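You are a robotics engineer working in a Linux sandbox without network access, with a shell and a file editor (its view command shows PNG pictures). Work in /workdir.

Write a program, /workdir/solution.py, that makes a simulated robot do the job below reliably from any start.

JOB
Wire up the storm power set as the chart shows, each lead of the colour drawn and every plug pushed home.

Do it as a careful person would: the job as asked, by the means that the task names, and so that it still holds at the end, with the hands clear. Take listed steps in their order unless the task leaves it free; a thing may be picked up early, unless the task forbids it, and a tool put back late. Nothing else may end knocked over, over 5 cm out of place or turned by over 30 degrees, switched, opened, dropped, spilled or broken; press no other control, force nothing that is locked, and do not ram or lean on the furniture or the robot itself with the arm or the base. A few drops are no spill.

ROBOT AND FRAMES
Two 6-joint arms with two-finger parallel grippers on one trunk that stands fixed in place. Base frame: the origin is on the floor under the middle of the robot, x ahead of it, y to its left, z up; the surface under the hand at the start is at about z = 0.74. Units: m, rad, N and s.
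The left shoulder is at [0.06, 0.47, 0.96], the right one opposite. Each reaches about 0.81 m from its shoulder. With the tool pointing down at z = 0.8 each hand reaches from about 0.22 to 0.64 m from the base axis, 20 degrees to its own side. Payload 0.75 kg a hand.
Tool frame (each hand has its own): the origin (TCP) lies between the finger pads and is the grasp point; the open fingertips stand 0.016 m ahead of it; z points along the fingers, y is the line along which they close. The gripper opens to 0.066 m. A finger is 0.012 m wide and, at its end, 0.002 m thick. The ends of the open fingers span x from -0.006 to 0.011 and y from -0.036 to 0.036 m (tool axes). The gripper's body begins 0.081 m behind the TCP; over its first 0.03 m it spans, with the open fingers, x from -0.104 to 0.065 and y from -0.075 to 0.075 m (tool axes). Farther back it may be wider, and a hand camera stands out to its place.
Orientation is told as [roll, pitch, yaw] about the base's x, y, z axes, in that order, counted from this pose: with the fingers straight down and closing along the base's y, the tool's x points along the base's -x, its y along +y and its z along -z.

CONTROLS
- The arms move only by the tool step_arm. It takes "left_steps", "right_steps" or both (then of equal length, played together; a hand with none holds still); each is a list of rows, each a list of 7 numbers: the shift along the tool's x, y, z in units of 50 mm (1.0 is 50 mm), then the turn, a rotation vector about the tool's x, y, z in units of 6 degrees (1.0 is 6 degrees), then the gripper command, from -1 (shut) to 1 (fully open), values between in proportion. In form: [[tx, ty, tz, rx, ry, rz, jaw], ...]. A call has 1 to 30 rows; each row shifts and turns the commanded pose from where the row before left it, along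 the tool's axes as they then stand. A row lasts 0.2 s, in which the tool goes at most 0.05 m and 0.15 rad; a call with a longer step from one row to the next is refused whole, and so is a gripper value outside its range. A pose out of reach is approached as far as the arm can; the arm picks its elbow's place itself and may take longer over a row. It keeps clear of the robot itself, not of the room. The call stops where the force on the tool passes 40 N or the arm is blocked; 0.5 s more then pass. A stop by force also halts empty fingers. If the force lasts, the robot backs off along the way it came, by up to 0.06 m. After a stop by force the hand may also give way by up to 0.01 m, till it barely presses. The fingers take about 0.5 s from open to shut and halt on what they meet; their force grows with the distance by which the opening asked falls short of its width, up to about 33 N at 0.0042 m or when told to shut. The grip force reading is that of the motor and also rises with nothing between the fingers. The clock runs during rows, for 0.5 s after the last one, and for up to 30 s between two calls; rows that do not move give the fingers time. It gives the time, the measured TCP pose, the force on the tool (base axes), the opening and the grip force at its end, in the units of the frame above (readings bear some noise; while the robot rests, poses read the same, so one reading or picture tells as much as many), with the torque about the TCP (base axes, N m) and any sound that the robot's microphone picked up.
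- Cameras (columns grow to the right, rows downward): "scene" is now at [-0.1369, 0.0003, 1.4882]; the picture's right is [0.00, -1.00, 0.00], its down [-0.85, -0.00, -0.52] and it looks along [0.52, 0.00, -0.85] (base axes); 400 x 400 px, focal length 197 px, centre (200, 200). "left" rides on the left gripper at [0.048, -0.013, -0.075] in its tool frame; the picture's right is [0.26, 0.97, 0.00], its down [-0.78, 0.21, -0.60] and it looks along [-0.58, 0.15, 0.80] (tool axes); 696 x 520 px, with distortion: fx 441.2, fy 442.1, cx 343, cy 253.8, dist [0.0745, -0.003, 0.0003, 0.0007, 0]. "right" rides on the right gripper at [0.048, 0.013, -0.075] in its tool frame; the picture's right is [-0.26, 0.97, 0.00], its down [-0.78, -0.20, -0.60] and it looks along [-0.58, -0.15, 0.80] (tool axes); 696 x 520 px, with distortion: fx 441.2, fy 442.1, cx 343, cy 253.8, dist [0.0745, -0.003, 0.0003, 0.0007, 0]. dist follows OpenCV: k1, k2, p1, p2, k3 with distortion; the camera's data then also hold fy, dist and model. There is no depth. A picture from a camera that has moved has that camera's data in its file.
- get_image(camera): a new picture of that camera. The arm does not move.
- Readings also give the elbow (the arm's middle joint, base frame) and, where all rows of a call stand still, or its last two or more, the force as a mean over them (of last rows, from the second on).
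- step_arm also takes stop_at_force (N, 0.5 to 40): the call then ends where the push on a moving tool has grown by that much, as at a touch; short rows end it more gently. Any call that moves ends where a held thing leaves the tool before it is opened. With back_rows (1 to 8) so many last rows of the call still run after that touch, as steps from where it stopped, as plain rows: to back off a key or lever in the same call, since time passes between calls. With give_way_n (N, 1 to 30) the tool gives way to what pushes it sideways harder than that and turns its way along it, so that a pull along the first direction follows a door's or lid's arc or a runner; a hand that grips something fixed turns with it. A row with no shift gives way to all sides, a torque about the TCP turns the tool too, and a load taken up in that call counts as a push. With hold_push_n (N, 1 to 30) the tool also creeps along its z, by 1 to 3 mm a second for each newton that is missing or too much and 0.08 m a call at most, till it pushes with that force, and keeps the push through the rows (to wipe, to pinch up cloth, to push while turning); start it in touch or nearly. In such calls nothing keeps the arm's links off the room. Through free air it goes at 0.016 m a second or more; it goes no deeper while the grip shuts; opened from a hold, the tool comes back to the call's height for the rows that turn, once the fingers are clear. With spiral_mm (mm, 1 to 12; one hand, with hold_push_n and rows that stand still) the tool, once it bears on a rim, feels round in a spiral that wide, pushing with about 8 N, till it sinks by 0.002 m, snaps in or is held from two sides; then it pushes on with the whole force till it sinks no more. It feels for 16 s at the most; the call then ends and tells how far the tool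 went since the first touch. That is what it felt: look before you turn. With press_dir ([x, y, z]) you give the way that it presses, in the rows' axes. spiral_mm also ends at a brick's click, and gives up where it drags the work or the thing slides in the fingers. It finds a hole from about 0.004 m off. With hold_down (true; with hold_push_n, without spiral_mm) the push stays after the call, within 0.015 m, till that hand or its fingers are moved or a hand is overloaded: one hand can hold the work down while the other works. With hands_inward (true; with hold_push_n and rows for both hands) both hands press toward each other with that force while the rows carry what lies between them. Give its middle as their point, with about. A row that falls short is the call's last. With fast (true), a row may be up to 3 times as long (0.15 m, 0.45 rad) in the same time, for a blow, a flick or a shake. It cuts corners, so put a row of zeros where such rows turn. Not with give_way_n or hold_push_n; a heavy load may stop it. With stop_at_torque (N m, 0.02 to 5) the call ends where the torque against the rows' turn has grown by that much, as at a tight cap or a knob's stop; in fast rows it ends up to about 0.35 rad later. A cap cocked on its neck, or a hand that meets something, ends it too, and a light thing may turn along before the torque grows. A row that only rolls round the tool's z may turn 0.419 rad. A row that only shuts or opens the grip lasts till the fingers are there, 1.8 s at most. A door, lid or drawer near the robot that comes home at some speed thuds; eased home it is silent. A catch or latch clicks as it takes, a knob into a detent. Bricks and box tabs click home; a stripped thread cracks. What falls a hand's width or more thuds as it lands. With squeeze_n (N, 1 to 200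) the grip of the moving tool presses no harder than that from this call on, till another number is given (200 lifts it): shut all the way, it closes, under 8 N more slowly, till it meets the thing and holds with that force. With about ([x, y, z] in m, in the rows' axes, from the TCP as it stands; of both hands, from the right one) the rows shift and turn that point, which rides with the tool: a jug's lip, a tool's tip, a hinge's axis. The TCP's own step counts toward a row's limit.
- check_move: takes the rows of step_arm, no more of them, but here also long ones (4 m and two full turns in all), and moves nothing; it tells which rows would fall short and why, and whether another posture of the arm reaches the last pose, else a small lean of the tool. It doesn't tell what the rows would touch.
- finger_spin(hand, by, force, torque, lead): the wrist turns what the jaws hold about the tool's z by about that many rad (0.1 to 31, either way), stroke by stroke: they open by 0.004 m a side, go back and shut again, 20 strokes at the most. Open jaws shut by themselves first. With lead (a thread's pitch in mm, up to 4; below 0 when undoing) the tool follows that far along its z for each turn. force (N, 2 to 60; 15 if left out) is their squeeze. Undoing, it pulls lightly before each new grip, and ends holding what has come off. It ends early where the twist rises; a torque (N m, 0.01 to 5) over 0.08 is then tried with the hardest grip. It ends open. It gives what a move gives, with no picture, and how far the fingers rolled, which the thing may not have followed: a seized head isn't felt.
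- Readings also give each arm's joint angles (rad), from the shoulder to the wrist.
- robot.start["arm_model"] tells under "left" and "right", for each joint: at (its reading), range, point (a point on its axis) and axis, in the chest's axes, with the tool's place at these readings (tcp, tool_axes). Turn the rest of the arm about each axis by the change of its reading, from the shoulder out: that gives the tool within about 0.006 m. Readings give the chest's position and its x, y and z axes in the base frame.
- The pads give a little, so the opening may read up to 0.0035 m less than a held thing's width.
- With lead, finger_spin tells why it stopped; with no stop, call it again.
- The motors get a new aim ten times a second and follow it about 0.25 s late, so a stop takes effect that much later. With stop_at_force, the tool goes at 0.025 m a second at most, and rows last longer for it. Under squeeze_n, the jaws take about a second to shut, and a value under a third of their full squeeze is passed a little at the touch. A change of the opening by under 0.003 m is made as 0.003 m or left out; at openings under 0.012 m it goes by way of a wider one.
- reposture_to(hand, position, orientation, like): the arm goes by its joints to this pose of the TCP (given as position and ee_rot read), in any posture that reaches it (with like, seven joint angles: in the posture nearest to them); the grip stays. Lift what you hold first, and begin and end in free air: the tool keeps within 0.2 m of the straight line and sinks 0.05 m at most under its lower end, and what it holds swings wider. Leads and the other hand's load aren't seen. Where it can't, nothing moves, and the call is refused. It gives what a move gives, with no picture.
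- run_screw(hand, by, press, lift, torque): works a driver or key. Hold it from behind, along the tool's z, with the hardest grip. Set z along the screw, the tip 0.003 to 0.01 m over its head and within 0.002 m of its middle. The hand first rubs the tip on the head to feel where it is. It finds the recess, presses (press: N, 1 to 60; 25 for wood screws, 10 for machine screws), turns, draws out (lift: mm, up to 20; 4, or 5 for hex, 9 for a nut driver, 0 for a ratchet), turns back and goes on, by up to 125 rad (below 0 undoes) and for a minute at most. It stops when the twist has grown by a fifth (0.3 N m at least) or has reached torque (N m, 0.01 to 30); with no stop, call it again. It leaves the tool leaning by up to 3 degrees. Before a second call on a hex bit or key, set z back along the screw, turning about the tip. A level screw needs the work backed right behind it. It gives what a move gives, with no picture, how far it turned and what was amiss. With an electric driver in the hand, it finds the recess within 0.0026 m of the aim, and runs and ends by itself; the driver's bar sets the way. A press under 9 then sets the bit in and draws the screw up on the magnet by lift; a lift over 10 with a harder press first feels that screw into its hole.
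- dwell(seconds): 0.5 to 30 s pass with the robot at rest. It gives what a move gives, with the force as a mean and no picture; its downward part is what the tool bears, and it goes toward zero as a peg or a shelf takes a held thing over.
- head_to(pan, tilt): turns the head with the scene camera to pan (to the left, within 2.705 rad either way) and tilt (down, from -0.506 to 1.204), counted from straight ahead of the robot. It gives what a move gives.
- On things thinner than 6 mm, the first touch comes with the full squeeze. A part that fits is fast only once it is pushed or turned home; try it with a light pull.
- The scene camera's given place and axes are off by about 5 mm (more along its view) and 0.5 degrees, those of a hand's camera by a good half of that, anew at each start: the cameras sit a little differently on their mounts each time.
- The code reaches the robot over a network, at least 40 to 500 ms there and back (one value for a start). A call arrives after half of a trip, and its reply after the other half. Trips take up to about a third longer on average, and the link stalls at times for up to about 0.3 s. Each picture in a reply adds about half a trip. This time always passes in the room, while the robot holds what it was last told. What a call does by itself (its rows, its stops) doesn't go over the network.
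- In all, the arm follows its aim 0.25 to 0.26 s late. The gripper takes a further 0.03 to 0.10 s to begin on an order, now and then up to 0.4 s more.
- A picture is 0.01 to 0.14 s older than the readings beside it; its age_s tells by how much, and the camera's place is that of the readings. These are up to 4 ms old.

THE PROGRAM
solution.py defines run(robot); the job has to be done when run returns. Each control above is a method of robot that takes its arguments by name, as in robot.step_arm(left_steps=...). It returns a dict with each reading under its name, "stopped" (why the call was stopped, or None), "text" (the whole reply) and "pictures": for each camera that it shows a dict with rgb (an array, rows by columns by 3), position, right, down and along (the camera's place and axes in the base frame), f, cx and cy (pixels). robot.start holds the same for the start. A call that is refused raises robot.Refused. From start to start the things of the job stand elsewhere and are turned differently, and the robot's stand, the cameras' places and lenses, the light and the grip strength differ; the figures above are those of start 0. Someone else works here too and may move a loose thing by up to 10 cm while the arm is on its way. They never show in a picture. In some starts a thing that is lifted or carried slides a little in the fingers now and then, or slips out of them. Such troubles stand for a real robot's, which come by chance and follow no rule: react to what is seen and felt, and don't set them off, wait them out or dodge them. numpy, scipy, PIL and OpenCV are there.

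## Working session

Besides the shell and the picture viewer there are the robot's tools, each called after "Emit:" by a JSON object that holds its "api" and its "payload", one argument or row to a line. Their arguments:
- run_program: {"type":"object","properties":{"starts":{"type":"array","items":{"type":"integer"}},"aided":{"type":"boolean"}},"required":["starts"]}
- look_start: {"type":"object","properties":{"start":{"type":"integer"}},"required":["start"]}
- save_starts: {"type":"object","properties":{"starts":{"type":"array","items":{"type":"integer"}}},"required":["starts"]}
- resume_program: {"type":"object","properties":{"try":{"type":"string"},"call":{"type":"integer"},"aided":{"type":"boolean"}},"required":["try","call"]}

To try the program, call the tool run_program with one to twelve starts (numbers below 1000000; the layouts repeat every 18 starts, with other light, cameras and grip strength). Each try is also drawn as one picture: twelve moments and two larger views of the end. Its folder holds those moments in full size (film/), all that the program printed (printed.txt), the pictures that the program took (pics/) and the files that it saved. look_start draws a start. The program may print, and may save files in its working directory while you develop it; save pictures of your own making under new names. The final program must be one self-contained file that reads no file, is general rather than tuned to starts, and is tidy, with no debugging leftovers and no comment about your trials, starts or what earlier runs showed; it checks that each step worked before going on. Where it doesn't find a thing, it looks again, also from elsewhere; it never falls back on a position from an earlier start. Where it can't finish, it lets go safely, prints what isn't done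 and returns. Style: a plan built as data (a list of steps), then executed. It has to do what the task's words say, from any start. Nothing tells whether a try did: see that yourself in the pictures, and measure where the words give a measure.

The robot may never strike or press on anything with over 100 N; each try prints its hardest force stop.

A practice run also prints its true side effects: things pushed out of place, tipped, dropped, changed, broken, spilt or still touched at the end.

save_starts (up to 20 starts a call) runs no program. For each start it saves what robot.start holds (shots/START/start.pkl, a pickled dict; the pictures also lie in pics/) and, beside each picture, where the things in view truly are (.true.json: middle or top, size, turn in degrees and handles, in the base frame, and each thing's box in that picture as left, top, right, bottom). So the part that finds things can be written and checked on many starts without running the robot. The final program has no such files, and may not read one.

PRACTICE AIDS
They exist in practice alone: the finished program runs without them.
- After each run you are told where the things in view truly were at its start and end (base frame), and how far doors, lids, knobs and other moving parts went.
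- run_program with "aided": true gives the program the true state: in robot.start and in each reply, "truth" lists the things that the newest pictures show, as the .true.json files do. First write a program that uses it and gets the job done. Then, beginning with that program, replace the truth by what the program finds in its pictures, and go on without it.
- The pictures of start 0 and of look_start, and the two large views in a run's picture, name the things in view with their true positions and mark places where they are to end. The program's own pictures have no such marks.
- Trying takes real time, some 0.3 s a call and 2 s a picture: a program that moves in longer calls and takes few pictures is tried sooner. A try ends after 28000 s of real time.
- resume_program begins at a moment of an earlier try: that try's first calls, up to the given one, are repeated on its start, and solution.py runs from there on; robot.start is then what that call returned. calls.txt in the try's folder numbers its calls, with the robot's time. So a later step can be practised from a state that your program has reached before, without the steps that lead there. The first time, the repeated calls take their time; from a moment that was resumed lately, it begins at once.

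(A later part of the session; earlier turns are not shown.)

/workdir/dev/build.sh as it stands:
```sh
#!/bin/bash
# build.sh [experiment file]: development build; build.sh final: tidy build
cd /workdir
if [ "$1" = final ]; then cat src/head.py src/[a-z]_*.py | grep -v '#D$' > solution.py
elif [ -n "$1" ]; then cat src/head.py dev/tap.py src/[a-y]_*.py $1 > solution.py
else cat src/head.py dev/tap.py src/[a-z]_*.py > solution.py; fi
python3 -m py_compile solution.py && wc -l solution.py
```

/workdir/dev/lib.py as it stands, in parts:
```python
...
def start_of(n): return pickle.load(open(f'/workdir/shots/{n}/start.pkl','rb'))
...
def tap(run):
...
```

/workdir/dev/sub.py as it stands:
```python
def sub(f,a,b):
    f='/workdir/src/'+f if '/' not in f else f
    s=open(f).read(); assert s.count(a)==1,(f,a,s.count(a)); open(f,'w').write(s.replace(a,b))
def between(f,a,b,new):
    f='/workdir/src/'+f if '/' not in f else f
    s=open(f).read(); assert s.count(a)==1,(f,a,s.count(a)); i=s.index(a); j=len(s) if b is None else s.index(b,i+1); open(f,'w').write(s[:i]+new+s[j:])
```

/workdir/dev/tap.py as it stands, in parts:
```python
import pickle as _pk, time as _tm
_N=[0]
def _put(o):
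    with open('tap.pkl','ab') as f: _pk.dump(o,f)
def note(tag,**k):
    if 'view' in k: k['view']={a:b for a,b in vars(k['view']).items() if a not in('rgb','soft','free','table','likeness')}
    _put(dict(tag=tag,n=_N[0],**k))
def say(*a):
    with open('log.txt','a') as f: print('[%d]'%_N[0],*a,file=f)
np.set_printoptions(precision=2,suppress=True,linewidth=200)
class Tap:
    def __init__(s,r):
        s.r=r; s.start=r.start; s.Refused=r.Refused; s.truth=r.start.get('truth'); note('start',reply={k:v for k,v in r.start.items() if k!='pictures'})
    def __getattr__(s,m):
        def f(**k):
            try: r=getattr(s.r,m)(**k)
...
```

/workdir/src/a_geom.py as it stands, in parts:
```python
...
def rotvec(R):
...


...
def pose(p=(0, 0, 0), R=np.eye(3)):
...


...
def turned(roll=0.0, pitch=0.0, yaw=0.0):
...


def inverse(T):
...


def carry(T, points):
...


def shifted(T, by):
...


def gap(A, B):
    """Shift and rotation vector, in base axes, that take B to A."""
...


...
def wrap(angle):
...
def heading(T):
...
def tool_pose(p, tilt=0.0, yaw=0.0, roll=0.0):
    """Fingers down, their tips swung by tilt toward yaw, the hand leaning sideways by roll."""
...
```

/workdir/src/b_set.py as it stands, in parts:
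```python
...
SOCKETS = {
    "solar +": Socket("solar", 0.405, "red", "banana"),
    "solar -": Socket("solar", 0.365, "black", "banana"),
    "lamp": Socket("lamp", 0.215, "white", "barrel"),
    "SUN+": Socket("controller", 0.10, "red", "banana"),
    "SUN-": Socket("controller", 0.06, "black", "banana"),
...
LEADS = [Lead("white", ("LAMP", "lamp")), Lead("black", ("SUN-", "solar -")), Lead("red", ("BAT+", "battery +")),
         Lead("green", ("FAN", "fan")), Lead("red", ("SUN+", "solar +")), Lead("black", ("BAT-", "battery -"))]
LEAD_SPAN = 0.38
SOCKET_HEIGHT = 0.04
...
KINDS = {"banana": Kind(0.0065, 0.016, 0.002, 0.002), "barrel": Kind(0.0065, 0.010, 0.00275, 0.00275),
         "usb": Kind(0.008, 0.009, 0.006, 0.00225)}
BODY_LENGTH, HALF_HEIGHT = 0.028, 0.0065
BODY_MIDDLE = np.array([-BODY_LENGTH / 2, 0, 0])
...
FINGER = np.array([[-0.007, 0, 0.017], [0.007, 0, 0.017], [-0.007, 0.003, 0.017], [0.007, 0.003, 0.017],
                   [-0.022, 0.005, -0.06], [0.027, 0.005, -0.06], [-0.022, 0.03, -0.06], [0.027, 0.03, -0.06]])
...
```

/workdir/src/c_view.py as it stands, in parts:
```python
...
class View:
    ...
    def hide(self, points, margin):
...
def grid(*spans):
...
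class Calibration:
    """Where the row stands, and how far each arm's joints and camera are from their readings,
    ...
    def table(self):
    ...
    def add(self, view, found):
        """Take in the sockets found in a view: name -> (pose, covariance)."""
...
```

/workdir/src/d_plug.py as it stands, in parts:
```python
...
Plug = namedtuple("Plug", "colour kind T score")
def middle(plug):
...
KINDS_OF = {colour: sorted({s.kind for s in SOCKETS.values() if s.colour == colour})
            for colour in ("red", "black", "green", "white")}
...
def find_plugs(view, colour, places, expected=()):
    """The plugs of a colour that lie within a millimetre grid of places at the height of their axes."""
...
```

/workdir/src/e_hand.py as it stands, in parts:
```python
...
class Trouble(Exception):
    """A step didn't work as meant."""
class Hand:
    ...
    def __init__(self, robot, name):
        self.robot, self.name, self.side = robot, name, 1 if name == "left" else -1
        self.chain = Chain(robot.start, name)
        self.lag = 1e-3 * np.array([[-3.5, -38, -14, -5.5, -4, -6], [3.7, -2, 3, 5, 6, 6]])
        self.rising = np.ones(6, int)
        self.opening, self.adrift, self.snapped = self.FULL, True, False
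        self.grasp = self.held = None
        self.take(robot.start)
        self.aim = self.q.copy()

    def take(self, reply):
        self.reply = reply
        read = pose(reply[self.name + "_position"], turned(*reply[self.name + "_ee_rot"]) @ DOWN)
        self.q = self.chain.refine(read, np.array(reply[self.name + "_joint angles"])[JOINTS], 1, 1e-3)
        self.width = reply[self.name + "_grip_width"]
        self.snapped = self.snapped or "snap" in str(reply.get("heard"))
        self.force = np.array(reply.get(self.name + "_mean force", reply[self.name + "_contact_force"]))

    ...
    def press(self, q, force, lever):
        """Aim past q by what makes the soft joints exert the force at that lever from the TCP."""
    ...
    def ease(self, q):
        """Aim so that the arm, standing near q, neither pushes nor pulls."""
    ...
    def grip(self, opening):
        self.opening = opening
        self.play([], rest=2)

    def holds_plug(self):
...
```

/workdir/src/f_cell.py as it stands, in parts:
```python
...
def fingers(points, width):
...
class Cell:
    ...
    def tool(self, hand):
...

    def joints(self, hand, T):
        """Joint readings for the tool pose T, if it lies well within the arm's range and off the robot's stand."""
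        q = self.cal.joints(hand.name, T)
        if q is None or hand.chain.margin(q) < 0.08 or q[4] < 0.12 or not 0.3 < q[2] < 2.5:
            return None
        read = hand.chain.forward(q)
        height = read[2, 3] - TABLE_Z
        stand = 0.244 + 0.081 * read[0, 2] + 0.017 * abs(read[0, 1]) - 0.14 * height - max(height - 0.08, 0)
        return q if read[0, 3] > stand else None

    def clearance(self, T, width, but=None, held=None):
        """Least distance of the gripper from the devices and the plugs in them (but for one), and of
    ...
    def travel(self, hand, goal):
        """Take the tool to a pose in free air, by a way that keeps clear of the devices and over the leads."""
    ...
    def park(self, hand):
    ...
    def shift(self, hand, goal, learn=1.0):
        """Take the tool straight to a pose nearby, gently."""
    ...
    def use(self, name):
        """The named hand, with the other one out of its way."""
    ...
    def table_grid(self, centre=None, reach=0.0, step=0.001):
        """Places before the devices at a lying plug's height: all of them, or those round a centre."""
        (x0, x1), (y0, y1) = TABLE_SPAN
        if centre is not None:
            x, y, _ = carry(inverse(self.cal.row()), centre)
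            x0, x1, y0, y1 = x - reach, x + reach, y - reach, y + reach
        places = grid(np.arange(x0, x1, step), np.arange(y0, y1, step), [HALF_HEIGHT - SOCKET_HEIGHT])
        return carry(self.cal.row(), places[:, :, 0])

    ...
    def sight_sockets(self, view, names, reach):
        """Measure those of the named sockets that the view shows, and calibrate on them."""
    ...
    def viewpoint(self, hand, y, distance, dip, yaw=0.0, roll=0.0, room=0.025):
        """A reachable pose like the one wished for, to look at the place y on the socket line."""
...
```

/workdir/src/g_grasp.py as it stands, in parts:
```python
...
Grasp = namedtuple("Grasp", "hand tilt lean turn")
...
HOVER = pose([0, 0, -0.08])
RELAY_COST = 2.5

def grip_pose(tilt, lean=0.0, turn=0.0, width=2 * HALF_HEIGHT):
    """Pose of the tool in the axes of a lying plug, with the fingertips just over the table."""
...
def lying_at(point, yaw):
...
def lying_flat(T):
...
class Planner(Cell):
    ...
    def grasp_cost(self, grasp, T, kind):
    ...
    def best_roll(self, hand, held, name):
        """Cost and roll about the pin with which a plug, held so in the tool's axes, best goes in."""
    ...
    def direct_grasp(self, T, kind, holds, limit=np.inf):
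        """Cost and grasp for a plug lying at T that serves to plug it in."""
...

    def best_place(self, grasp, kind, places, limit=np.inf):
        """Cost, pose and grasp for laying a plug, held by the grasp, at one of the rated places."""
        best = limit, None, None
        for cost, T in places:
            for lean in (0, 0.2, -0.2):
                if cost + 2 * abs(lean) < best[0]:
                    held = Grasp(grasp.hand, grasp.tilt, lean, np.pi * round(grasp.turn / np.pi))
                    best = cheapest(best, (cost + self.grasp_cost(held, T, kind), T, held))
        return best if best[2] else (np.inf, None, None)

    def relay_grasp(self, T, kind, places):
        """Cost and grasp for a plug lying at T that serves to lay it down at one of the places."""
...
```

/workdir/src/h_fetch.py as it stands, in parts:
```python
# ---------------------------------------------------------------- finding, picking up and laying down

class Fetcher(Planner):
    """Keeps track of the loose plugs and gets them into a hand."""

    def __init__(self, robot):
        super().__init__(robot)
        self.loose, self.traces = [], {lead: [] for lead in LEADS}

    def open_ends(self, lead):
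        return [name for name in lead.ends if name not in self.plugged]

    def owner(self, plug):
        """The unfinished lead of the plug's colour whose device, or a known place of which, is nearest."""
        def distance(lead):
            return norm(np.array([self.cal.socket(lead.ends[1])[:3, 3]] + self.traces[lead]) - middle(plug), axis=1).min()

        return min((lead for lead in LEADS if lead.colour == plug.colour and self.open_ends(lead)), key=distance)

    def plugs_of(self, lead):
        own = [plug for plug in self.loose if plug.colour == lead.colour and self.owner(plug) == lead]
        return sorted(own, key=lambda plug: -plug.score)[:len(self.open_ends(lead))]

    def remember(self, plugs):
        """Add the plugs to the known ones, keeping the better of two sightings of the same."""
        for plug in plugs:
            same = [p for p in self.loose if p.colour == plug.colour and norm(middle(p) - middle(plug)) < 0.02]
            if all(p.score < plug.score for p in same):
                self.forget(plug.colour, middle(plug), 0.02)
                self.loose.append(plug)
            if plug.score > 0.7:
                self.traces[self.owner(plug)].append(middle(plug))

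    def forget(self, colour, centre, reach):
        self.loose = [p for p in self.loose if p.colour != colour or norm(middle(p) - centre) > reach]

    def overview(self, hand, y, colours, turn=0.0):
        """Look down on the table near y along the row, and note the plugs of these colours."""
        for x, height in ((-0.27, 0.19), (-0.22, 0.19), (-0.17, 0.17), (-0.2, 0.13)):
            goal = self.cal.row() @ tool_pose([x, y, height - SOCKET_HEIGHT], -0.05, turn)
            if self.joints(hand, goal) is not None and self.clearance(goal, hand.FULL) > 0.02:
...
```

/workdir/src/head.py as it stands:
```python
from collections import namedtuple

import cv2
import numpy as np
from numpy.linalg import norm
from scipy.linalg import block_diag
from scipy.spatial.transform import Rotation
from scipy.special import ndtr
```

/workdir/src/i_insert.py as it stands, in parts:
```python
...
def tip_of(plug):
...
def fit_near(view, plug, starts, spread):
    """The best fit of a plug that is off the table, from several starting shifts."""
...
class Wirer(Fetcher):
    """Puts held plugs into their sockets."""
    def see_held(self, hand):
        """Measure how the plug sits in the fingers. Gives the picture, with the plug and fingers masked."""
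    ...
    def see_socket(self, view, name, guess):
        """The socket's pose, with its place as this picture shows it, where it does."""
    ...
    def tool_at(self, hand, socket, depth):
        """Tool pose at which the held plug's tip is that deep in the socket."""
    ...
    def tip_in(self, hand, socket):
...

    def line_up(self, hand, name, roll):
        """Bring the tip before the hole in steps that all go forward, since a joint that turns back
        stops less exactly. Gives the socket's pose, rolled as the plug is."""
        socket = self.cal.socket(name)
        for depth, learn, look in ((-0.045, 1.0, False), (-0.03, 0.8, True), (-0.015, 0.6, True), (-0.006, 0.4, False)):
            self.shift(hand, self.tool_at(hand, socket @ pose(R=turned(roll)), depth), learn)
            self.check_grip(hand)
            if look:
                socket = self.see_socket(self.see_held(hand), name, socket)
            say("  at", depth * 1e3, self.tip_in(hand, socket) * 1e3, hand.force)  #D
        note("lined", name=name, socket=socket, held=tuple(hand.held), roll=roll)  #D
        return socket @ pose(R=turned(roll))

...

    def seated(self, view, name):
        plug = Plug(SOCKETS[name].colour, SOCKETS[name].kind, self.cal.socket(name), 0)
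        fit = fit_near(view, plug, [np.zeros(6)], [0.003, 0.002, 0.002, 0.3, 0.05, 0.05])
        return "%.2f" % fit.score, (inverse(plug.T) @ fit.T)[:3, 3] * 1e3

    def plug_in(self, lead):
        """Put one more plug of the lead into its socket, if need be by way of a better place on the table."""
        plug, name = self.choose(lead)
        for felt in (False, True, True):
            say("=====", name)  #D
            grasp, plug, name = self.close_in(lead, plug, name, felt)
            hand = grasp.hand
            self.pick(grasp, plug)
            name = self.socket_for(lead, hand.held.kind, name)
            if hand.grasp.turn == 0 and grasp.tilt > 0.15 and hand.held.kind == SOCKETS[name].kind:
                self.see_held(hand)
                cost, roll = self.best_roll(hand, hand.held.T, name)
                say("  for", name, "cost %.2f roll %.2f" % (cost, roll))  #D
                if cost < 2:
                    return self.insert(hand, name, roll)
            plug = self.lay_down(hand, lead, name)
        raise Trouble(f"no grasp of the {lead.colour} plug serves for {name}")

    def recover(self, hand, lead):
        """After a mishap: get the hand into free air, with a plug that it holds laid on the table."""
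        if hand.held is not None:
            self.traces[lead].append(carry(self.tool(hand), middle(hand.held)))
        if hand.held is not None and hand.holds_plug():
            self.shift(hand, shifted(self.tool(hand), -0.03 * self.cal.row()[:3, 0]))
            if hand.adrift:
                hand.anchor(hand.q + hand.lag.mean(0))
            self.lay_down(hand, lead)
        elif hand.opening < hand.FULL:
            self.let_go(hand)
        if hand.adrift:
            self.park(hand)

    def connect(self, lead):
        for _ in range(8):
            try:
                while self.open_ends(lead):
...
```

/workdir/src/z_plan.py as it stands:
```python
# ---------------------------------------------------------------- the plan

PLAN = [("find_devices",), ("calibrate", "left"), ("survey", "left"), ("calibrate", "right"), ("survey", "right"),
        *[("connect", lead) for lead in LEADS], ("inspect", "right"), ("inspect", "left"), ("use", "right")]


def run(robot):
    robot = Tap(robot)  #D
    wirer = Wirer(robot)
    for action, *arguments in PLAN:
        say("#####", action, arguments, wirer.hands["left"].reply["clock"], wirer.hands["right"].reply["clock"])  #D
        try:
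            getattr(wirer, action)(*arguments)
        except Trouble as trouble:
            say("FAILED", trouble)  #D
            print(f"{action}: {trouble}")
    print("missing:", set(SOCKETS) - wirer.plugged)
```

```bash
cd /workdir/dev; python3 - <<'E'
exec(open('lib.py').read())
import collections
K=collections.Counter()
for run in ['020_start1','020_start8']:
    for e in tap(run):
        if e['tag']=='call':
            for k in e['reply']: K[(e['m'],k)]+=1
print([k[1] for k in K if k[0]=='get_image']); print([(k[1],n) for k,n in K.items() if k[0]=='step_arm'])
E
wc -l ../src/*.py
```

```text
['stopped', 'text', 'taken', 'truth']
[('stopped', 173), ('text', 173), ('clock', 173), ('left_position', 173), ('left_ee_rot', 173), ('left_contact_force', 173), ('left_wrist_torque', 173), ('left_grip_width', 173), ('left_finger_force', 173), ('left_joint angles', 173), ('left_elbow', 173), ('right_position', 173), ('right_ee_rot', 173), ('right_contact_force', 173), ('right_wrist_torque', 173), ('right_grip_width', 173), ('right_finger_force', 173), ('right_joint angles', 173), ('right_elbow', 173), ("left joints allow a turn about the tool's z of", 128), ('chest position', 173), ('chest axes', 173), ('head pan, tilt', 173), ('truth', 173), ("right joints allow a turn about the tool's z of", 45), ('left_mean force', 31), ('right_mean force', 31), ('heard', 5), ('left hand out of reach, approached as far as the arm can', 3)]
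  137 ../src/a_geom.py
   55 ../src/b_set.py
  238 ../src/c_view.py
  212 ../src/d_plug.py
  101 ../src/e_hand.py
  218 ../src/f_cell.py
  109 ../src/g_grasp.py
  195 ../src/h_fetch.py
    9 ../src/head.py
  159 ../src/i_insert.py
   17 ../src/z_plan.py
 1450 total
```

```bash
cd /workdir/dev; python3 - <<'E'
from sub import *
# --- hand
sub('e_hand.py','''self.opening, self.adrift, self.snapped = self.FULL, True, False''','''self.opening, self.adrift, self.snapped, self.pops = self.FULL, True, False, 0''')
sub('e_hand.py','''        self.snapped = self.snapped or "snap" in str(reply.get("heard"))
''','''        heard = str(reply.get("heard"))
        self.snapped = self.snapped or "snap" in heard
        self.pops += "pop" in heard
        if reply.get("heard") and heard != "snap": say("HEARD", heard)  #D
''')
sub('e_hand.py','''        self.opening = opening
''','''        self.opening = min(opening, self.FULL)
''')
# --- cell
sub('f_cell.py','''    def joints(self, hand, T):''','''    def in_row(self, point):
        return carry(inverse(self.cal.row()), point)

    def joints(self, hand, T):''')
sub('f_cell.py','''x, y, _ = carry(inverse(self.cal.row()), centre)''','''x, y, _ = self.in_row(centre)''')
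# --- planner
sub('g_grasp.py','''    def best_place(self, grasp, kind, places, limit=np.inf):''','''    def best_place(self, grasp, kind, places, limit=np.inf, leans=(0, 0.2, -0.2)):''')
sub('g_grasp.py','''            for lean in (0, 0.2, -0.2):
                if cost + 2 * abs(lean) < best[0]:''','''            for lean in leans:
                if cost + 2 * abs(lean) + 4 * lean ** 2 < best[0]:''')
open('/workdir/src/h_fetch.py','w').write('''# ---------------------------------------------------------------- finding, picking up and laying down

class Finder(Planner):
    """Keeps track of the loose plugs, and of the places where taking one has failed."""

    def __init__(self, robot):
        super().__init__(robot)
        self.loose, self.failures, self.traces = [], [], {lead: [] for lead in LEADS}

    def open_ends(self, lead):
        return [name for name in lead.ends if name not in self.plugged]

    def socket_for(self, lead, kind, wish):
        """The lead's open socket that takes this kind of plug; the wished one if that does."""
        names = [name for name in self.open_ends(lead) if SOCKETS[name].kind == kind]
        return names[0] if names and wish not in names else wish

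    def owner(self, plug):
        """The lead of the plug's colour whose device, or a known place of which, is nearest."""
        def distance(lead):
            return norm(np.array([self.cal.socket(lead.ends[1])[:3, 3]] + self.traces[lead]) - middle(plug), axis=1).min()

        return min((lead for lead in LEADS if lead.colour == plug.colour),
                   key=lambda lead: (not self.open_ends(lead), distance(lead)))

    def failures_at(self, plug):
        return sum(norm(point - middle(plug)) < 0.02 for point in self.failures)

    def merit(self, plug):
        return plug.score - 0.07 * self.failures_at(plug)

    def plugs_of(self, lead):
        own = [plug for plug in self.loose if plug.colour == lead.colour and self.owner(plug) == lead]
        return sorted(own, key=self.merit, reverse=True)[:len(self.open_ends(lead))]

    def remember(self, plugs):
        """Add the plugs to the known ones, keeping the better of two sightings of the same."""
        for plug in plugs:
            same = [p for p in self.loose if p.colour == plug.colour and norm(middle(p) - middle(plug)) < 0.02]
            if all(p.score < plug.score for p in same):
                self.forget(plug.colour, middle(plug), 0.02)
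                self.loose.append(plug)
            if plug.score > 0.75:
                self.traces[self.owner(plug)].append(middle(plug))

    def forget(self, colour, centre, reach):
        self.loose = [p for p in self.loose if p.colour != colour or norm(middle(p) - centre) > reach]

    def overview(self, hand, y, colours, turn=0.0):
        """Look down on the table near y along the row, and note the plugs of these colours."""
        for x, height in ((-0.27, 0.19), (-0.22, 0.19), (-0.17, 0.17), (-0.2, 0.13)):
            goal = self.cal.row() @ tool_pose([x, y, height - SOCKET_HEIGHT], -0.05, turn)
            if self.joints(hand, goal) is not None and self.clearance(goal, hand.FULL) > 0.02:
                hand.opening = hand.FULL
                self.travel(self.use(hand.name), goal)
                view = self.look(hand)
                self.sight_sockets(view, set(SOCKETS) - self.plugged, 0.015)
                for colour in colours:
                    found = find_plugs(view, colour, self.table_grid())
                    note("found", colour=colour, plugs=[tuple(p) for p in found])  #D
                    self.remember(found)
                return

    def survey(self, name):
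        hand = self.hands[name]
        for y in (-0.06, 0.11, 0.28, 0.45):
            self.overview(hand, y * hand.side, KINDS_OF)

    def search(self, lead):
        """Look for a loose plug of the lead, from near its last known place outward."""
        last = self.in_row((self.traces[lead] or [self.cal.socket(lead.ends[1])[:3, 3]])[-1])[1]
        for turn in (0, 0.7, -0.7):
            for away in (0, 0.15, -0.15, 0.3, -0.3):
                y = np.clip(last + away, -0.5, 0.5)
                self.overview(self.hands["left" if y + self.cal.row()[1, 3] > 0 else "right"], y, [lead.colour], turn)
                say("search", lead.ends, turn, away, ["%.2f" % self.merit(p) for p in self.plugs_of(lead)])  #D
                if any(self.merit(plug) > (0.62 if turn == 0 else 0.5) for plug in self.plugs_of(lead)):
                    return
        if not self.plugs_of(lead):
            raise Trouble(f"no loose {lead.colour} plug in sight")

    def cover(self, lead, plug):
        """How far the plug lies inside the bow that the lead makes once it is plugged in."""
        x, y, _ = self.in_row(middle(plug))
        a, b = (SOCKETS[name].y for name in lead.ends)
        return np.clip(1.2 - np.hypot(x / (0.29 - 0.45 * abs(a - b)), (2 * y - a - b) / (abs(a - b) + 0.06)), 0, 0.4)

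    def lead_order(self):
        """The order in which the finished leads come to lie least on the plugs of the others."""
        plugs = {lead: self.plugs_of(lead) for lead in LEADS}
        covers = {(a, b): sum(self.cover(a, plug) for plug in plugs[b]) for a, b in permutations(LEADS, 2)}
        return min(permutations(LEADS), key=lambda order: sum(covers[pair] for pair in combinations(order, 2)))


class Fetcher(Finder):
    """Gets a loose plug into a hand, or back onto the table."""

    def choose(self, lead):
        """The lead's plug to go on with, and its socket. Unless that is much harder, the plug nearer the
        devices goes first and to the outer socket, so that the lead doesn't cross itself."""
        if not any(self.merit(plug) > 0.6 for plug in self.plugs_of(lead)):
            self.search(lead)
        plugs, names = self.plugs_of(lead), self.open_ends(lead)[::-1]
        plugs = [plug for plug in plugs if plug.score > plugs[0].score - 0.2]
        plugs.sort(key=lambda plug: (plug.kind != "usb", -self.in_row(middle(plug))[0]))
        holds = {name: self.holds(name) for name in names}

        def rated(order):
            pairs = [(plug, self.socket_for(lead, plug.kind, name)) for plug, name in zip(plugs, order)]
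            return [(min(self.direct_grasp(plug.T, SOCKETS[name].kind, holds[name], 4)[0], 4), plug, name)
                    for plug, name in pairs]

        straight, crossed = rated(names), rated(names[::-1])
        pairs = crossed if sum(o[0] for o in crossed) + 1.5 < sum(o[0] for o in straight) else straight
        say("choose", [("%.2f %.1f" % (p.score, c), p.kind, (self.in_row(middle(p))[:2] * 1e3).round(), n) for c, p, n in pairs])  #D
        return min(pairs, key=lambda option: self.failures_at(option[1]))[1:]

    def places_for(self, lead, plug, name=None):
        """Free places for laying the plug down, with their costs, the best first. If a socket is named,
        places from which the plug can be taken for that one, even if its lead swings it aside."""
        others = np.reshape([middle(p) for p in self.loose if norm(middle(p) - middle(plug)) > 0.012], (-1, 3))
        ties = [self.cal.socket(end)[:3, 3] for end in lead.ends if end in self.plugged]
        options = []
        for place in grid([-0.11, -0.15, -0.19], np.arange(-0.44, 0.45, 0.04), [HALF_HEIGHT - SOCKET_HEIGHT]).reshape(-1, 3):
            point = carry(self.cal.row(), place)
            if all(norm(point - tie) < LEAD_SPAN for tie in ties):
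                cost = 60 * max(0.06 - norm(others - point, axis=1).min(initial=1), 0) + 4 * norm(point - middle(plug))
                options += [(cost + 0.5 * abs(turn), lying_at(point, heading(plug.T) + turn))
                            for turn in (0, 0.5, -0.5, 1, -1, 1.7, -1.7, 2.5, -2.5)]
        options.sort(key=lambda option: option[0])
        if name is None:
            return options[:200]
        holds = self.holds(name)
        grasps = {hand: Grasp(hand, tilt, 0, 0) for cost, hand, tilt in holds[::-1] if cost < holds[0][0] + 1.5}.values()
        swings = [np.eye(4)] + [pose([0.025, 0, 0], turned(yaw=yaw)) for yaw in (0.6, -0.6)]
        rated, best = [], np.inf
        for cost, T in options:
            for weight, swing in zip((2, 0.4, 0.4), swings):
                if cost < best + 1.2:
                    cost += weight * min([self.grasp_cost(grasp, T @ swing, plug.kind) for grasp in grasps] + [3])
            if cost < best + 1.2:
                best = min(best, cost)
                rated.append((cost, T))
        return sorted(((cost - best, T) for cost, T in rated), key=lambda option: option[0])[:40]

    def grasp_for(self, lead, plug, name):
        """A grasp that serves to plug the plug in, or, if that is too awkward, to lay it down better."""
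        holds = self.holds(name)
        if not holds:
            raise Trouble(f"no hand reaches {name}")
        cost, grasp = self.direct_grasp(plug.T, plug.kind, holds)
        detour = holds[0][0] + RELAY_COST[plug.kind]
        if cost > detour:
            more, relay = self.relay_grasp(plug.T, plug.kind, self.places_for(lead, plug, name))
            say("direct %.2f relay %.2f" % (cost, detour + more))  #D
            grasp = relay if detour + more < cost else grasp
        if grasp is None:
            raise Trouble(f"the {plug.colour} plug lies out of reach")
        return grasp

    def close_in(self, lead, plug, name, felt):
        """Bring a hand over the plug and measure it from there. Gives the grasp, the plug and its socket."""
        grasp = None
        for _ in range(5):
            plug = plug._replace(kind=SOCKETS[name].kind)
            self.at_work = middle(plug)
            grasp = grasp or self.grasp_for(lead, plug, name)
            hand = self.use(grasp.hand.name)
            hand.opening = hand.FULL
            self.travel(hand, lying_flat(plug.T) @ grip_pose(*grasp[1:]) @ HOVER)
            found = find_plugs(self.look(hand), plug.colour, self.table_grid(middle(plug), 0.1), [plug])
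            note("found", colour=plug.colour, plugs=[tuple(p) for p in found], wanted=tuple(plug))  #D
            self.forget(plug.colour, middle(plug), 0.03)
            self.remember(found)
            found = [p for p in found if self.owner(p) == lead]
            if not found:
                raise Trouble(f"the {plug.colour} plug isn't where it was")
            seen = min(found, key=lambda p: norm(middle(p) - middle(plug)) - 0.1 * p.score)
            moved, turn = norm(middle(seen) - middle(plug)), abs(wrap(heading(seen.T) - heading(plug.T)))
            socket = name if felt and moved < 0.03 else self.socket_for(lead, seen.kind, name)
            say("near", hand.name, np.round(grasp[1:], 2), seen.kind, "%.2f moved %.0f turn %.2f" % (seen.score, moved * 1e3, turn), self.in_row(middle(seen)) * 1e3, np.degrees(heading(seen.T)).round())  #D
            if socket == name and moved < 0.015 and turn < 0.25 and self.grasp_cost(grasp, seen.T, plug.kind) < np.inf:
                return grasp, seen._replace(kind=plug.kind), name
            grasp, plug, name = None, seen, socket
        raise Trouble(f"the {plug.colour} plug doesn't keep its place")

    def on_table(self, T):
        """The pose of a plug that lies flat at the place of T."""
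        return shifted(lying_flat(T), [0, 0, self.cal.table() + HALF_HEIGHT - carry(T, BODY_MIDDLE)[2]])

    def lower(self, hand, goal):
        """Come down on a pose along the fingers; the first stages teach the joints' lag."""
        for back, learn in ((0.03, 1.0), (0.012, 0.7), (0, 0)):
            self.shift(hand, goal @ pose([0, 0, -back]), learn)

    def pick(self, grasp, plug):
        """Grip the lying plug and lift it. Its width in the fingers tells its kind. Where that has failed
        before, the fingers come down closer to it and farther along it, to miss a lead in the way."""
        hand, width = grasp.hand, 2 * KINDS[plug.kind].half_width
        along, room = ((0, 0.016), (0, 0.009), (0.006, 0.009), (-0.006, 0.009))[self.failures_at(plug) % 4]
        lying, hand.opening = self.on_table(plug.T) @ pose([along, 0, 0]), width + room
        goal = lying @ grip_pose(*grasp[1:], hand.opening)
        self.lower(hand, goal)
        if abs(grasp.lean) > 0.15:
            hand.grip(width + 0.005)
            goal = lying @ grip_pose(*grasp[1:])
            self.shift(hand, goal, 0)
        say("down", gap(self.tool(hand), goal) * 1e3, hand.force)  #D
        hand.grip(0)
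        kinds = [kind for kind in KINDS_OF[plug.colour] if -0.0027 < hand.width - 2 * KINDS[kind].half_width < 0.0003]
        say("width %.1f" % (hand.width * 1e3), kinds)  #D
        self.forget(plug.colour, middle(plug), 0.015)
        if not kinds:
            self.look(hand)  #D
            if hand.holds_plug():
                self.remember([plug])
            raise Trouble(f"the fingers didn't close on the {plug.colour} plug alone")
        hand.grasp = grasp._replace(turn=np.pi * round(grasp.turn / np.pi))
        hand.held = plug._replace(kind=kinds[0], T=inverse(pose([along, 0, 0]) @ grip_pose(grasp.tilt, 0, hand.grasp.turn)))
        self.shift(hand, goal @ HOVER)
        self.check_grip(hand)

    @staticmethod
    def check_grip(hand):
        if not hand.holds_plug():
            raise Trouble(f"the {hand.held.colour} plug slipped out of the fingers")

    def lay_down(self, hand, lead, name=None, tip=0.0):
        """Lay the held plug on the table: if a socket is named, so that it can be taken for that one.
        With tip, the hand leans so far that the plug rolls onto its next face."""
        plug, T = hand.held._replace(T=self.tool(hand) @ hand.held.T, score=0.8), None
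        for wish, leans in ((name, [tip] if tip else (0, 0.2, -0.2)), (None, (0, 0.2, -0.2, 0.4, -0.4))):
            if T is None:
                _, T, grasp = self.best_place(hand.grasp, plug.kind, self.places_for(lead, plug, wish), leans=leans)
        if T is None:
            raise Trouble(f"no place to lay the {lead.colour} plug down")
        say("lay down", self.in_row(carry(T, BODY_MIDDLE)) * 1e3, np.degrees(heading(T)).round(), grasp[1:])  #D
        goal, plug = T @ grip_pose(*grasp[1:]), plug._replace(T=T)
        self.travel(hand, goal @ HOVER)
        self.check_grip(hand)
        self.lower(hand, shifted(goal, [0, 0, 0.001]))
        self.let_go(hand)
        self.traces[lead].append(middle(plug))
        self.remember([plug])
        return plug

    def let_go(self, hand):
        """Open a little and draw the fingers back."""
        hand.grasp = hand.held = None
        hand.grip(max(hand.opening, hand.width + 0.013, 0.025))
        self.withdraw(hand)

    def withdraw(self, hand):
        """Move the tool back along its fingers or else upward, as far as the arm allows."""
        now = self.tool(hand)
        for goal in (now @ HOVER, shifted(now, [0, 0, 0.07]), shifted(now, [0.02, 0, 0.05]), now @ pose([0, 0, -0.04])):
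            if self.joints(hand, goal) is not None:
                return self.shift(hand, goal)


''')
sub('h_fetch.py','''self.loose, self.failures, self.traces = [], [], {lead: [] for lead in LEADS}''','''self.loose, self.traces = [], {lead: [] for lead in LEADS}
        self.failures, self.at_work = [], np.zeros(3)''')
sub('g_grasp.py','RELAY_COST = 2.5','RELAY_COST = {"banana": 2.0, "barrel": 2.0, "usb": 3.0}')
sub('head.py','from collections import namedtuple\n','from collections import namedtuple\nfrom itertools import combinations, permutations\n')

between('i_insert.py','    def line_up(self','    def seated(self','''    def line_up(self, hand, name, roll, aside):
        """Bring the tip before the hole in steps that all go forward, since a joint that turns back
        stops less exactly. Gives the socket's pose, set aside by that much and rolled as the plug is."""
        socket, offset = self.cal.socket(name), pose([0, *aside], turned(roll))
        for depth, learn, look in ((-0.042, 1.0, False), (-0.029, 0.8, True), (-0.016, 0.6, True), (-0.006, 0.4, False)):
            self.shift(hand, self.tool_at(hand, socket @ offset, depth), learn)
            self.check_grip(hand)
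            if look:
                socket = self.see_socket(self.see_held(hand), name, socket)
            say("  at", depth * 1e3, self.tip_in(hand, socket) * 1e3, hand.force)  #D
        note("lined", name=name, socket=socket, held=tuple(hand.held), roll=roll)  #D
        return socket @ offset

    def push_home(self, hand, socket):
        """Push the plug along the hole, ever harder, until it snaps in. Gives up if the tip hasn't entered."""
        length = KINDS[hand.held.kind].pin_length
        q = self.cal.joints(hand.name, self.tool_at(hand, socket, length - 0.003))
        for force in (8, 15, 21, 26, 31):
            if hand.snapped or force > 8 and self.tip_in(hand, socket)[0] < 0.0025:
                break
            hand.press(q, force * socket[:3, 0], self.tool(hand)[:3, :3] @ tip_of(hand.held))
            say("  push", force, self.tip_in(hand, socket) * 1e3, np.degrees(rotvec((inverse(socket) @ self.tool(hand) @ hand.held.T)[:3, :3])), hand.force, hand.snapped)  #D
        if not hand.snapped: self.look(hand); note("pushed", socket=socket, held=tuple(hand.held), snapped=hand.snapped)  #D

    def leave(self, hand, name, socket):
        """Take the push off a plug that is home, and let go of it."""
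        self.plugged.add(name)
        home = self.tool_at(hand, socket, KINDS[hand.held.kind].pin_length)
        hand.grasp = hand.held = None
        hand.ease(self.cal.joints(hand.name, home))
        self.let_go(hand)
        say("  seated", name, self.seated(self.look(hand), name)); note("after", name=name)  #D

    def insert(self, hand, name, roll):
        """Come down before the socket, clear of the leads beside it, and plug in; on a miss aim a little aside."""
        self.travel(hand, shifted(self.tool_at(hand, self.cal.socket(name) @ pose(R=turned(roll)), -0.055), [0, 0, 0.04]))
        for aside in ((0, 0), (0, 0), (0, -0.0015), (0, 0.0015), (0.0015, 0), (-0.0015, 0)):
            socket, hand.snapped = self.line_up(hand, name, roll, aside), False
            self.shift(hand, self.tool_at(hand, socket, KINDS[hand.held.kind].pin_length / 2), 0)
            say("  enter", self.tip_in(hand, socket) * 1e3, hand.force, hand.snapped)  #D
            self.push_home(hand, socket)
            if hand.snapped:
                return self.leave(hand, name, socket)
            say("  MISSED", name)  #D
            self.shift(hand, self.tool_at(hand, socket, -0.055), 0)
        raise Trouble(f"the plug doesn't go into {name}")

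''')
between('i_insert.py','    def seated(self',None,'''    def seated(self, view, name):
        view.free[:] = 1
        for finger in fingers(FINGER, view.width):
            view.hide(carry(view.tool, finger), 3)
        plug = Plug(SOCKETS[name].colour, SOCKETS[name].kind, self.cal.socket(name), 0)
        fit = fit_near(view, plug, [[0, 0, 0, 0, 0, yaw] for yaw in (0, 0.25, -0.25)], [0.003, 0.002, 0.002, 0.3, 0.05, 0.05])
        return "%.2f" % fit.score, (inverse(plug.T) @ fit.T)[:3, 3] * 1e3, np.degrees(rotvec((inverse(plug.T) @ fit.T)[:3, :3])).round()

    def plug_in(self, lead):
        """Put one more plug of the lead into its socket, if need be by way of a better place on the table."""
        plug, name = self.choose(lead)
        for relays in range(4):
            say("=====", name)  #D
            grasp, plug, name = self.close_in(lead, plug, name, felt=relays > 0)
            hand = grasp.hand
            self.pick(grasp, plug)
            name = self.socket_for(lead, hand.held.kind, name)
            on_side = hand.held.kind != SOCKETS[name].kind
            if hand.grasp.turn == 0 and grasp.tilt > 0.1 and not on_side:
                self.see_held(hand)
                cost, roll = self.best_roll(hand, hand.held.T, name)
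                say("  for", name, "cost %.2f roll %.2f" % (cost, roll))  #D
                if cost < 2.5:
                    return self.insert(hand, name, roll)
            plug = self.lay_down(hand, lead, name, tip=on_side * 0.75 * (-1) ** relays)
        raise Trouble(f"no grasp of the {lead.colour} plug serves for {name}")

    def set_aside(self, hand, lead):
        """Lay a plug that is still in the hand on the table, backing away from the sockets first."""
        if hand.held is not None:
            self.traces[lead].append(carry(self.tool(hand), middle(hand.held)))
            if hand.holds_plug():
                depth = self.in_row(carry(self.tool(hand), tip_of(hand.held)))[0]
                if depth > -0.03:
                    self.shift(hand, shifted(self.tool(hand), -(depth + 0.04) * self.cal.row()[:3, 0]), 0)
                self.lay_down(hand, lead)

    def recover(self, lead):
        """After a mishap: get both hands empty and into free air."""
        for hand in self.hands.values():
            for _ in range(2):
                with suppress(Trouble):
                    self.set_aside(hand, lead)
            with suppress(Trouble):
                if hand.opening < hand.FULL and self.tool(hand)[2, 3] < self.cal.table() + 0.07 or hand.opening == 0:
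                    self.let_go(hand)
            with suppress(Trouble):
                if hand.adrift:
                    self.park(hand)

    def connect(self, lead):
        """Plug in the open ends of the lead, trying anew after each mishap."""
        for _ in range(10):
            try:
                while self.open_ends(lead):
                    self.plug_in(lead)
                return
            except Trouble as trouble:
                say("TROUBLE", trouble)  #D
                reason = trouble
                self.failures.append(self.at_work)
                self.recover(lead)
        raise reason

    def inspect(self, name):
        hand = self.use(name)
        hand.opening = hand.FULL
        for y in (0.385, 0.215, 0.06):
            goal = self.viewpoint(hand, y * hand.side, 0.19, 0.9)
            if goal is not None:
                self.travel(hand, goal)
                view = self.look(hand)
                note("inspect")  #D
                for name in SOCKETS:  #D
                    if abs(SOCKETS[name].y - y * hand.side) < 0.05: say("inspect", name, self.seated(view, name))  #D


''')
sub('head.py','from itertools','from contextlib import suppress\nfrom itertools')
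open('/workdir/src/z_plan.py','w').write('''# ---------------------------------------------------------------- the plan

SETTING_UP = [("find_devices",), ("calibrate", "left"), ("survey", "left"), ("calibrate", "right"), ("survey", "right")]
FINISHING = [("inspect", "right"), ("inspect", "left"), ("use", "right")]


def execute(wirer, plan):
    for action, *arguments in plan:
        say("#####", action, arguments, max(h.reply["clock"] for h in wirer.hands.values()))  #D
        try:
            getattr(wirer, action)(*arguments)
        except Trouble as trouble:
            say("FAILED", trouble)  #D
            print(f"{action}: {trouble}")


def run(robot):
    robot = Tap(robot)  #D
    wirer = Wirer(robot)
    execute(wirer, SETTING_UP)
    execute(wirer, [("connect", lead) for lead in wirer.lead_order()] + FINISHING)
    print("missing:", set(SOCKETS) - wirer.plugged)
''')
E
cat > t38.py <<'E'
exec(open('/workdir/dev/lib.py').read())
def say(*a): print('     ',*a)
def note(*a,**k): pass
L=pickle.load(open('/workdir/dev/layouts.pkl','rb'))
class R: pass
for st in map(int,sys.argv[1].split(',')):
    row,pl=L[st]
    r=R(); r.start=start_of(st); c=Wirer(r); c.cal=Calibration({n:h.chain for n,h in c.hands.items()},row)
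    c.remember([Plug(col,kind,T,0.9) for col,kind,T in pl]); t0=time.time()
    order=c.lead_order(); print(st,[l.ends[0] for l in order])
    for lead in order:
        while c.open_ends(lead) and c.plugs_of(lead):
            t0=time.time(); _s=say; say=lambda *a:None; plug,name=c.choose(lead); say=_s
            try:
                g=c.grasp_for(lead,plug,name); direct=g==c.direct_grasp(plug.T,plug.kind,c.holds(name))[1]
                if not direct or g.lean or g.turn:
                    print('   ',name,(c.in_row(middle(plug))[:2]*1e3).round(),round(np.degrees(heading(plug.T))),g.hand.name,np.round(g[1:],2),end=' ')
                    if not direct:
                        k,T,h=c.best_place(g,plug.kind,c.places_for(lead,plug,name)); print('->',(c.in_row(carry(T,BODY_MIDDLE))[:2]*1e3).round(),round(np.degrees(heading(T))),'%.2f'%k,end='')
                    print(' %.1fs'%(time.time()-t0))
            except Trouble as e: print('   ',name,e)
            c.forget(plug.colour,middle(plug),0.01); c.plugged.add(name)
        c.plugged|=set(lead.ends)
E
time python3 t38.py 0,1,2,3,4,5,6,7,8,9,10,11,12,13,14,15,16,17
```

```text
0 ['SUN-', 'LAMP', 'FAN', 'BAT+', 'SUN+', 'BAT-']
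    solar - [-65. 142.] -111 left [0.2 0.2 0. ]  1.3s
      direct 3.20 relay 3.16
    LAMP [-124. -155.] -70 right [0.2 0.  0. ] -> [-150.  -40.] -70 0.00 3.9s
      direct inf relay 2.44
    lamp [ -79. -138.] -69 right [0.2 0.  0. ] -> [-150.  -40.] -69 0.00 4.9s
    fan [-60.  -8.] 77 right [ 0.64 -0.1   0.  ]  2.4s
      direct 3.51 relay 3.76
    battery + [ -21. -269.] 120 right [ 0.2  -0.45 -0.3 ]  12.0s
    BAT+ [ -63. -293.] 120 right [ 0.12 -0.1   0.  ]  5.0s
1 ['SUN-', 'LAMP', 'BAT+', 'FAN', 'SUN+', 'BAT-']
      direct inf relay 4.06
    lamp [-51.  16.] -112 right [0.2  0.   2.84] -> [-150.   80.] -112 0.00 7.9s
    battery + [ -56. -183.] 83 right [ 0.35 -0.1   0.  ]  0.8s
    SUN+ [-218.  257.] -71 left [ 0.35 -0.1   0.  ]  0.5s
2 ['SUN-', 'SUN+', 'LAMP', 'BAT+', 'FAN', 'BAT-']
    LAMP [-91. -18.] -128 left [0.35 0.1  0.  ]  0.8s
      direct 2.60 relay 2.93
    lamp [-53. -47.] -128 left [0.35 0.3  0.3 ]  4.7s
    battery + [ -58. -158.] 101 right [ 0.2 -0.2  0. ]  1.3s
3 ['SUN-', 'LAMP', 'BAT+', 'FAN', 'SUN+', 'BAT-']
      direct inf relay 2.68
    lamp [-42. -98.] -79 right [0.2 0.1 0. ] -> [-150.   -0.] -79 0.00 5.4s
      direct 3.26 relay 3.15
    battery + [ -30. -266.] 119 right [0.6  0.2  3.14] -> [-110. -320.] 119 0.00 10.6s
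    SUN+ [-240.  226.] -77 left [ 0.35 -0.2   0.  ]  0.6s
4 ['SUN-', 'LAMP', 'BAT+', 'FAN', 'SUN+', 'BAT-']
      direct 2.19 relay 2.80
    solar - [-41. 170.] -95 left [0.2  0.45 0.  ]  7.5s
      direct 2.49 relay 2.44
    lamp [-82. -69.] -83 right [0.2 0.  0. ] -> [-190.   -0.] -83 0.00 4.0s
5 ['SUN-', 'BAT+', 'SUN+', 'BAT-', 'FAN', 'LAMP']
    solar - [-35. 266.] -70 left [0.35 0.1  0.  ]  1.0s
      direct 2.35 relay 3.49
    battery + [ -34. -170.] 103 right [ 0.27 -0.3  -0.3 ]  7.7s
    BAT+ [ -81. -181.] 103 right [ 0.35 -0.1   0.  ]  0.5s
    SUN+ [-253.  173.] -81 left [ 0.35 -0.3   0.  ]  0.8s
    LAMP [-105.   46.] -116 left [0.5 0.1 0. ]  1.3s
    lamp [-61.  26.] -116 left [0.35 0.2  0.  ]  2.7s
6 ['SUN-', 'BAT+', 'FAN', 'LAMP', 'SUN+', 'BAT-']
    SUN- [-149.  159.] -61 right [0.27 0.1  0.  ]  0.5s
    battery + [ -91. -208.] 123 right [ 0.27 -0.1   0.  ]  0.6s
    SUN+ [-256.  224.] -82 left [ 0.35 -0.3   0.  ]  1.3s
    battery - [-236. -165.] 81 right [0.27 0.2  0.  ]  0.8s
7 ['SUN-', 'SUN+', 'LAMP', 'BAT+', 'FAN', 'BAT-']
    solar - [-75. 147.] -104 left [0.27 0.2  0.  ]  1.1s
    LAMP [-92. -67.] -121 left [0.43 0.3  0.  ]  1.3s
      direct inf relay 2.63
    lamp [-51. -93.] -121 right [-0.2  0.   0. ] -> [-150.   -0.] -92 0.07 5.8s
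    battery + [ -65. -173.] 107 right [ 0.35 -0.2   0.  ]  0.6s
    fan [-199.  -52.] 70 right [0.64 0.1  0.  ]  2.0s
8 ['SUN-', 'LAMP', 'BAT+', 'FAN', 'SUN+', 'BAT-']
    solar - [-62. 208.] -113 left [0.27 0.3  0.  ]  3.3s
    lamp [-57. -31.] -86 left [0.5 0.2 0. ]  1.6s
9 ['SUN-', 'LAMP', 'BAT+', 'SUN+', 'BAT-', 'FAN']
    solar - [-69. 252.] -114 left [0.35 0.1  0.  ]  0.8s
    LAMP [ -95. -119.] -102 left [0.64 0.45 0.3 ]  0.6s
      direct inf relay 3.12
    lamp [ -48. -130.] -102 right [-0.2  0.2  0. ] -> [-150.   40.] -102 0.00 3.9s
10 ['SUN-', 'BAT+', 'FAN', 'LAMP', 'SUN+', 'BAT-']
11 ['SUN-', 'LAMP', 'BAT+', 'FAN', 'SUN+', 'BAT-']
12 ['SUN-', 'SUN+', 'LAMP', 'BAT+', 'BAT-', 'FAN']
      direct inf relay 2.54
    lamp [ -63. -109.] -79 right [0. 0. 0.] -> [-110.   80.] -50 0.04 5.3s
13 ['SUN-', 'LAMP', 'BAT+', 'FAN', 'SUN+', 'BAT-']
    solar - [-45. 116.] -126 left [0.2 0.2 0.3]  2.1s
    SUN- [-84. 145.] -126 left [0.27 0.1  0.  ]  1.0s
      direct inf relay 2.68
    lamp [ -45. -129.] -92 right [0.2 0.1 0. ] -> [-190.   40.] -92 0.00 5.5s
    BAT- [-221. -260.] 89 right [0.35 0.1  0.  ]  0.4s
14 ['SUN-', 'BAT+', 'SUN+', 'LAMP', 'FAN', 'BAT-']
    solar - [-51. 146.] -108 left [0.2 0.3 0. ]  2.1s
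    SUN- [-96. 161.] -108 left [0.35 0.1  0.  ]  0.7s
      direct 3.23 relay 2.50
    lamp [-64.   2.] -64 right [0. 0. 0.] -> [-150.   80.] -64 0.00 5.7s
15 ['SUN-', 'LAMP', 'BAT+', 'FAN', 'SUN+', 'BAT-']
      direct inf relay 2.74
    lamp [-51. -88.] -105 right [0.  0.1 0. ] -> [-190.  120.] -105 0.00 4.6s
    battery + [ -58. -169.] 128 right [ 0.2 -0.3  0. ]  2.9s
16 ['SUN-', 'SUN+', 'LAMP', 'BAT+', 'FAN', 'BAT-']
      direct inf relay 3.35
    solar - [-22. 188.] -105 left [ 0.4  -0.3   3.14] -> [-150.  240.] -105 0.00 8.0s
    SUN- [-68. 200.] -105 left [0.35 0.3  0.  ]  1.0s
      direct inf relay 2.51
    lamp [-56. -26.] -104 right [0. 0. 0.] -> [-190.   80.] -104 0.01 6.9s
      direct inf relay 3.73
    battery + [ -10. -147.] 112 right [-0.2 -0.3  0. ] -> [-110. -120.] 112 0.00 12.0s
    BAT+ [ -55. -165.] 112 right [ 0.2 -0.3  0. ]  2.1s
17 ['SUN-', 'BAT+', 'SUN+', 'LAMP', 'BAT-', 'FAN']
      direct 2.65 relay 2.62
    solar - [-43. 196.] -114 left [ 0.4  -0.1   3.14] -> [-110.  120.] -114 0.00 7.9s
    SUN- [-87. 216.] -114 left [0.35 0.1  0.  ]  0.5s
    lamp [-111.  -15.] -120 left [0.5 0.1 0. ]  1.6s
real	4m33.649s
user	4m6.874s
sys	0m4.007s
```

```bash
cd /workdir; dev/build.sh
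```

```text
1570 solution.py
```

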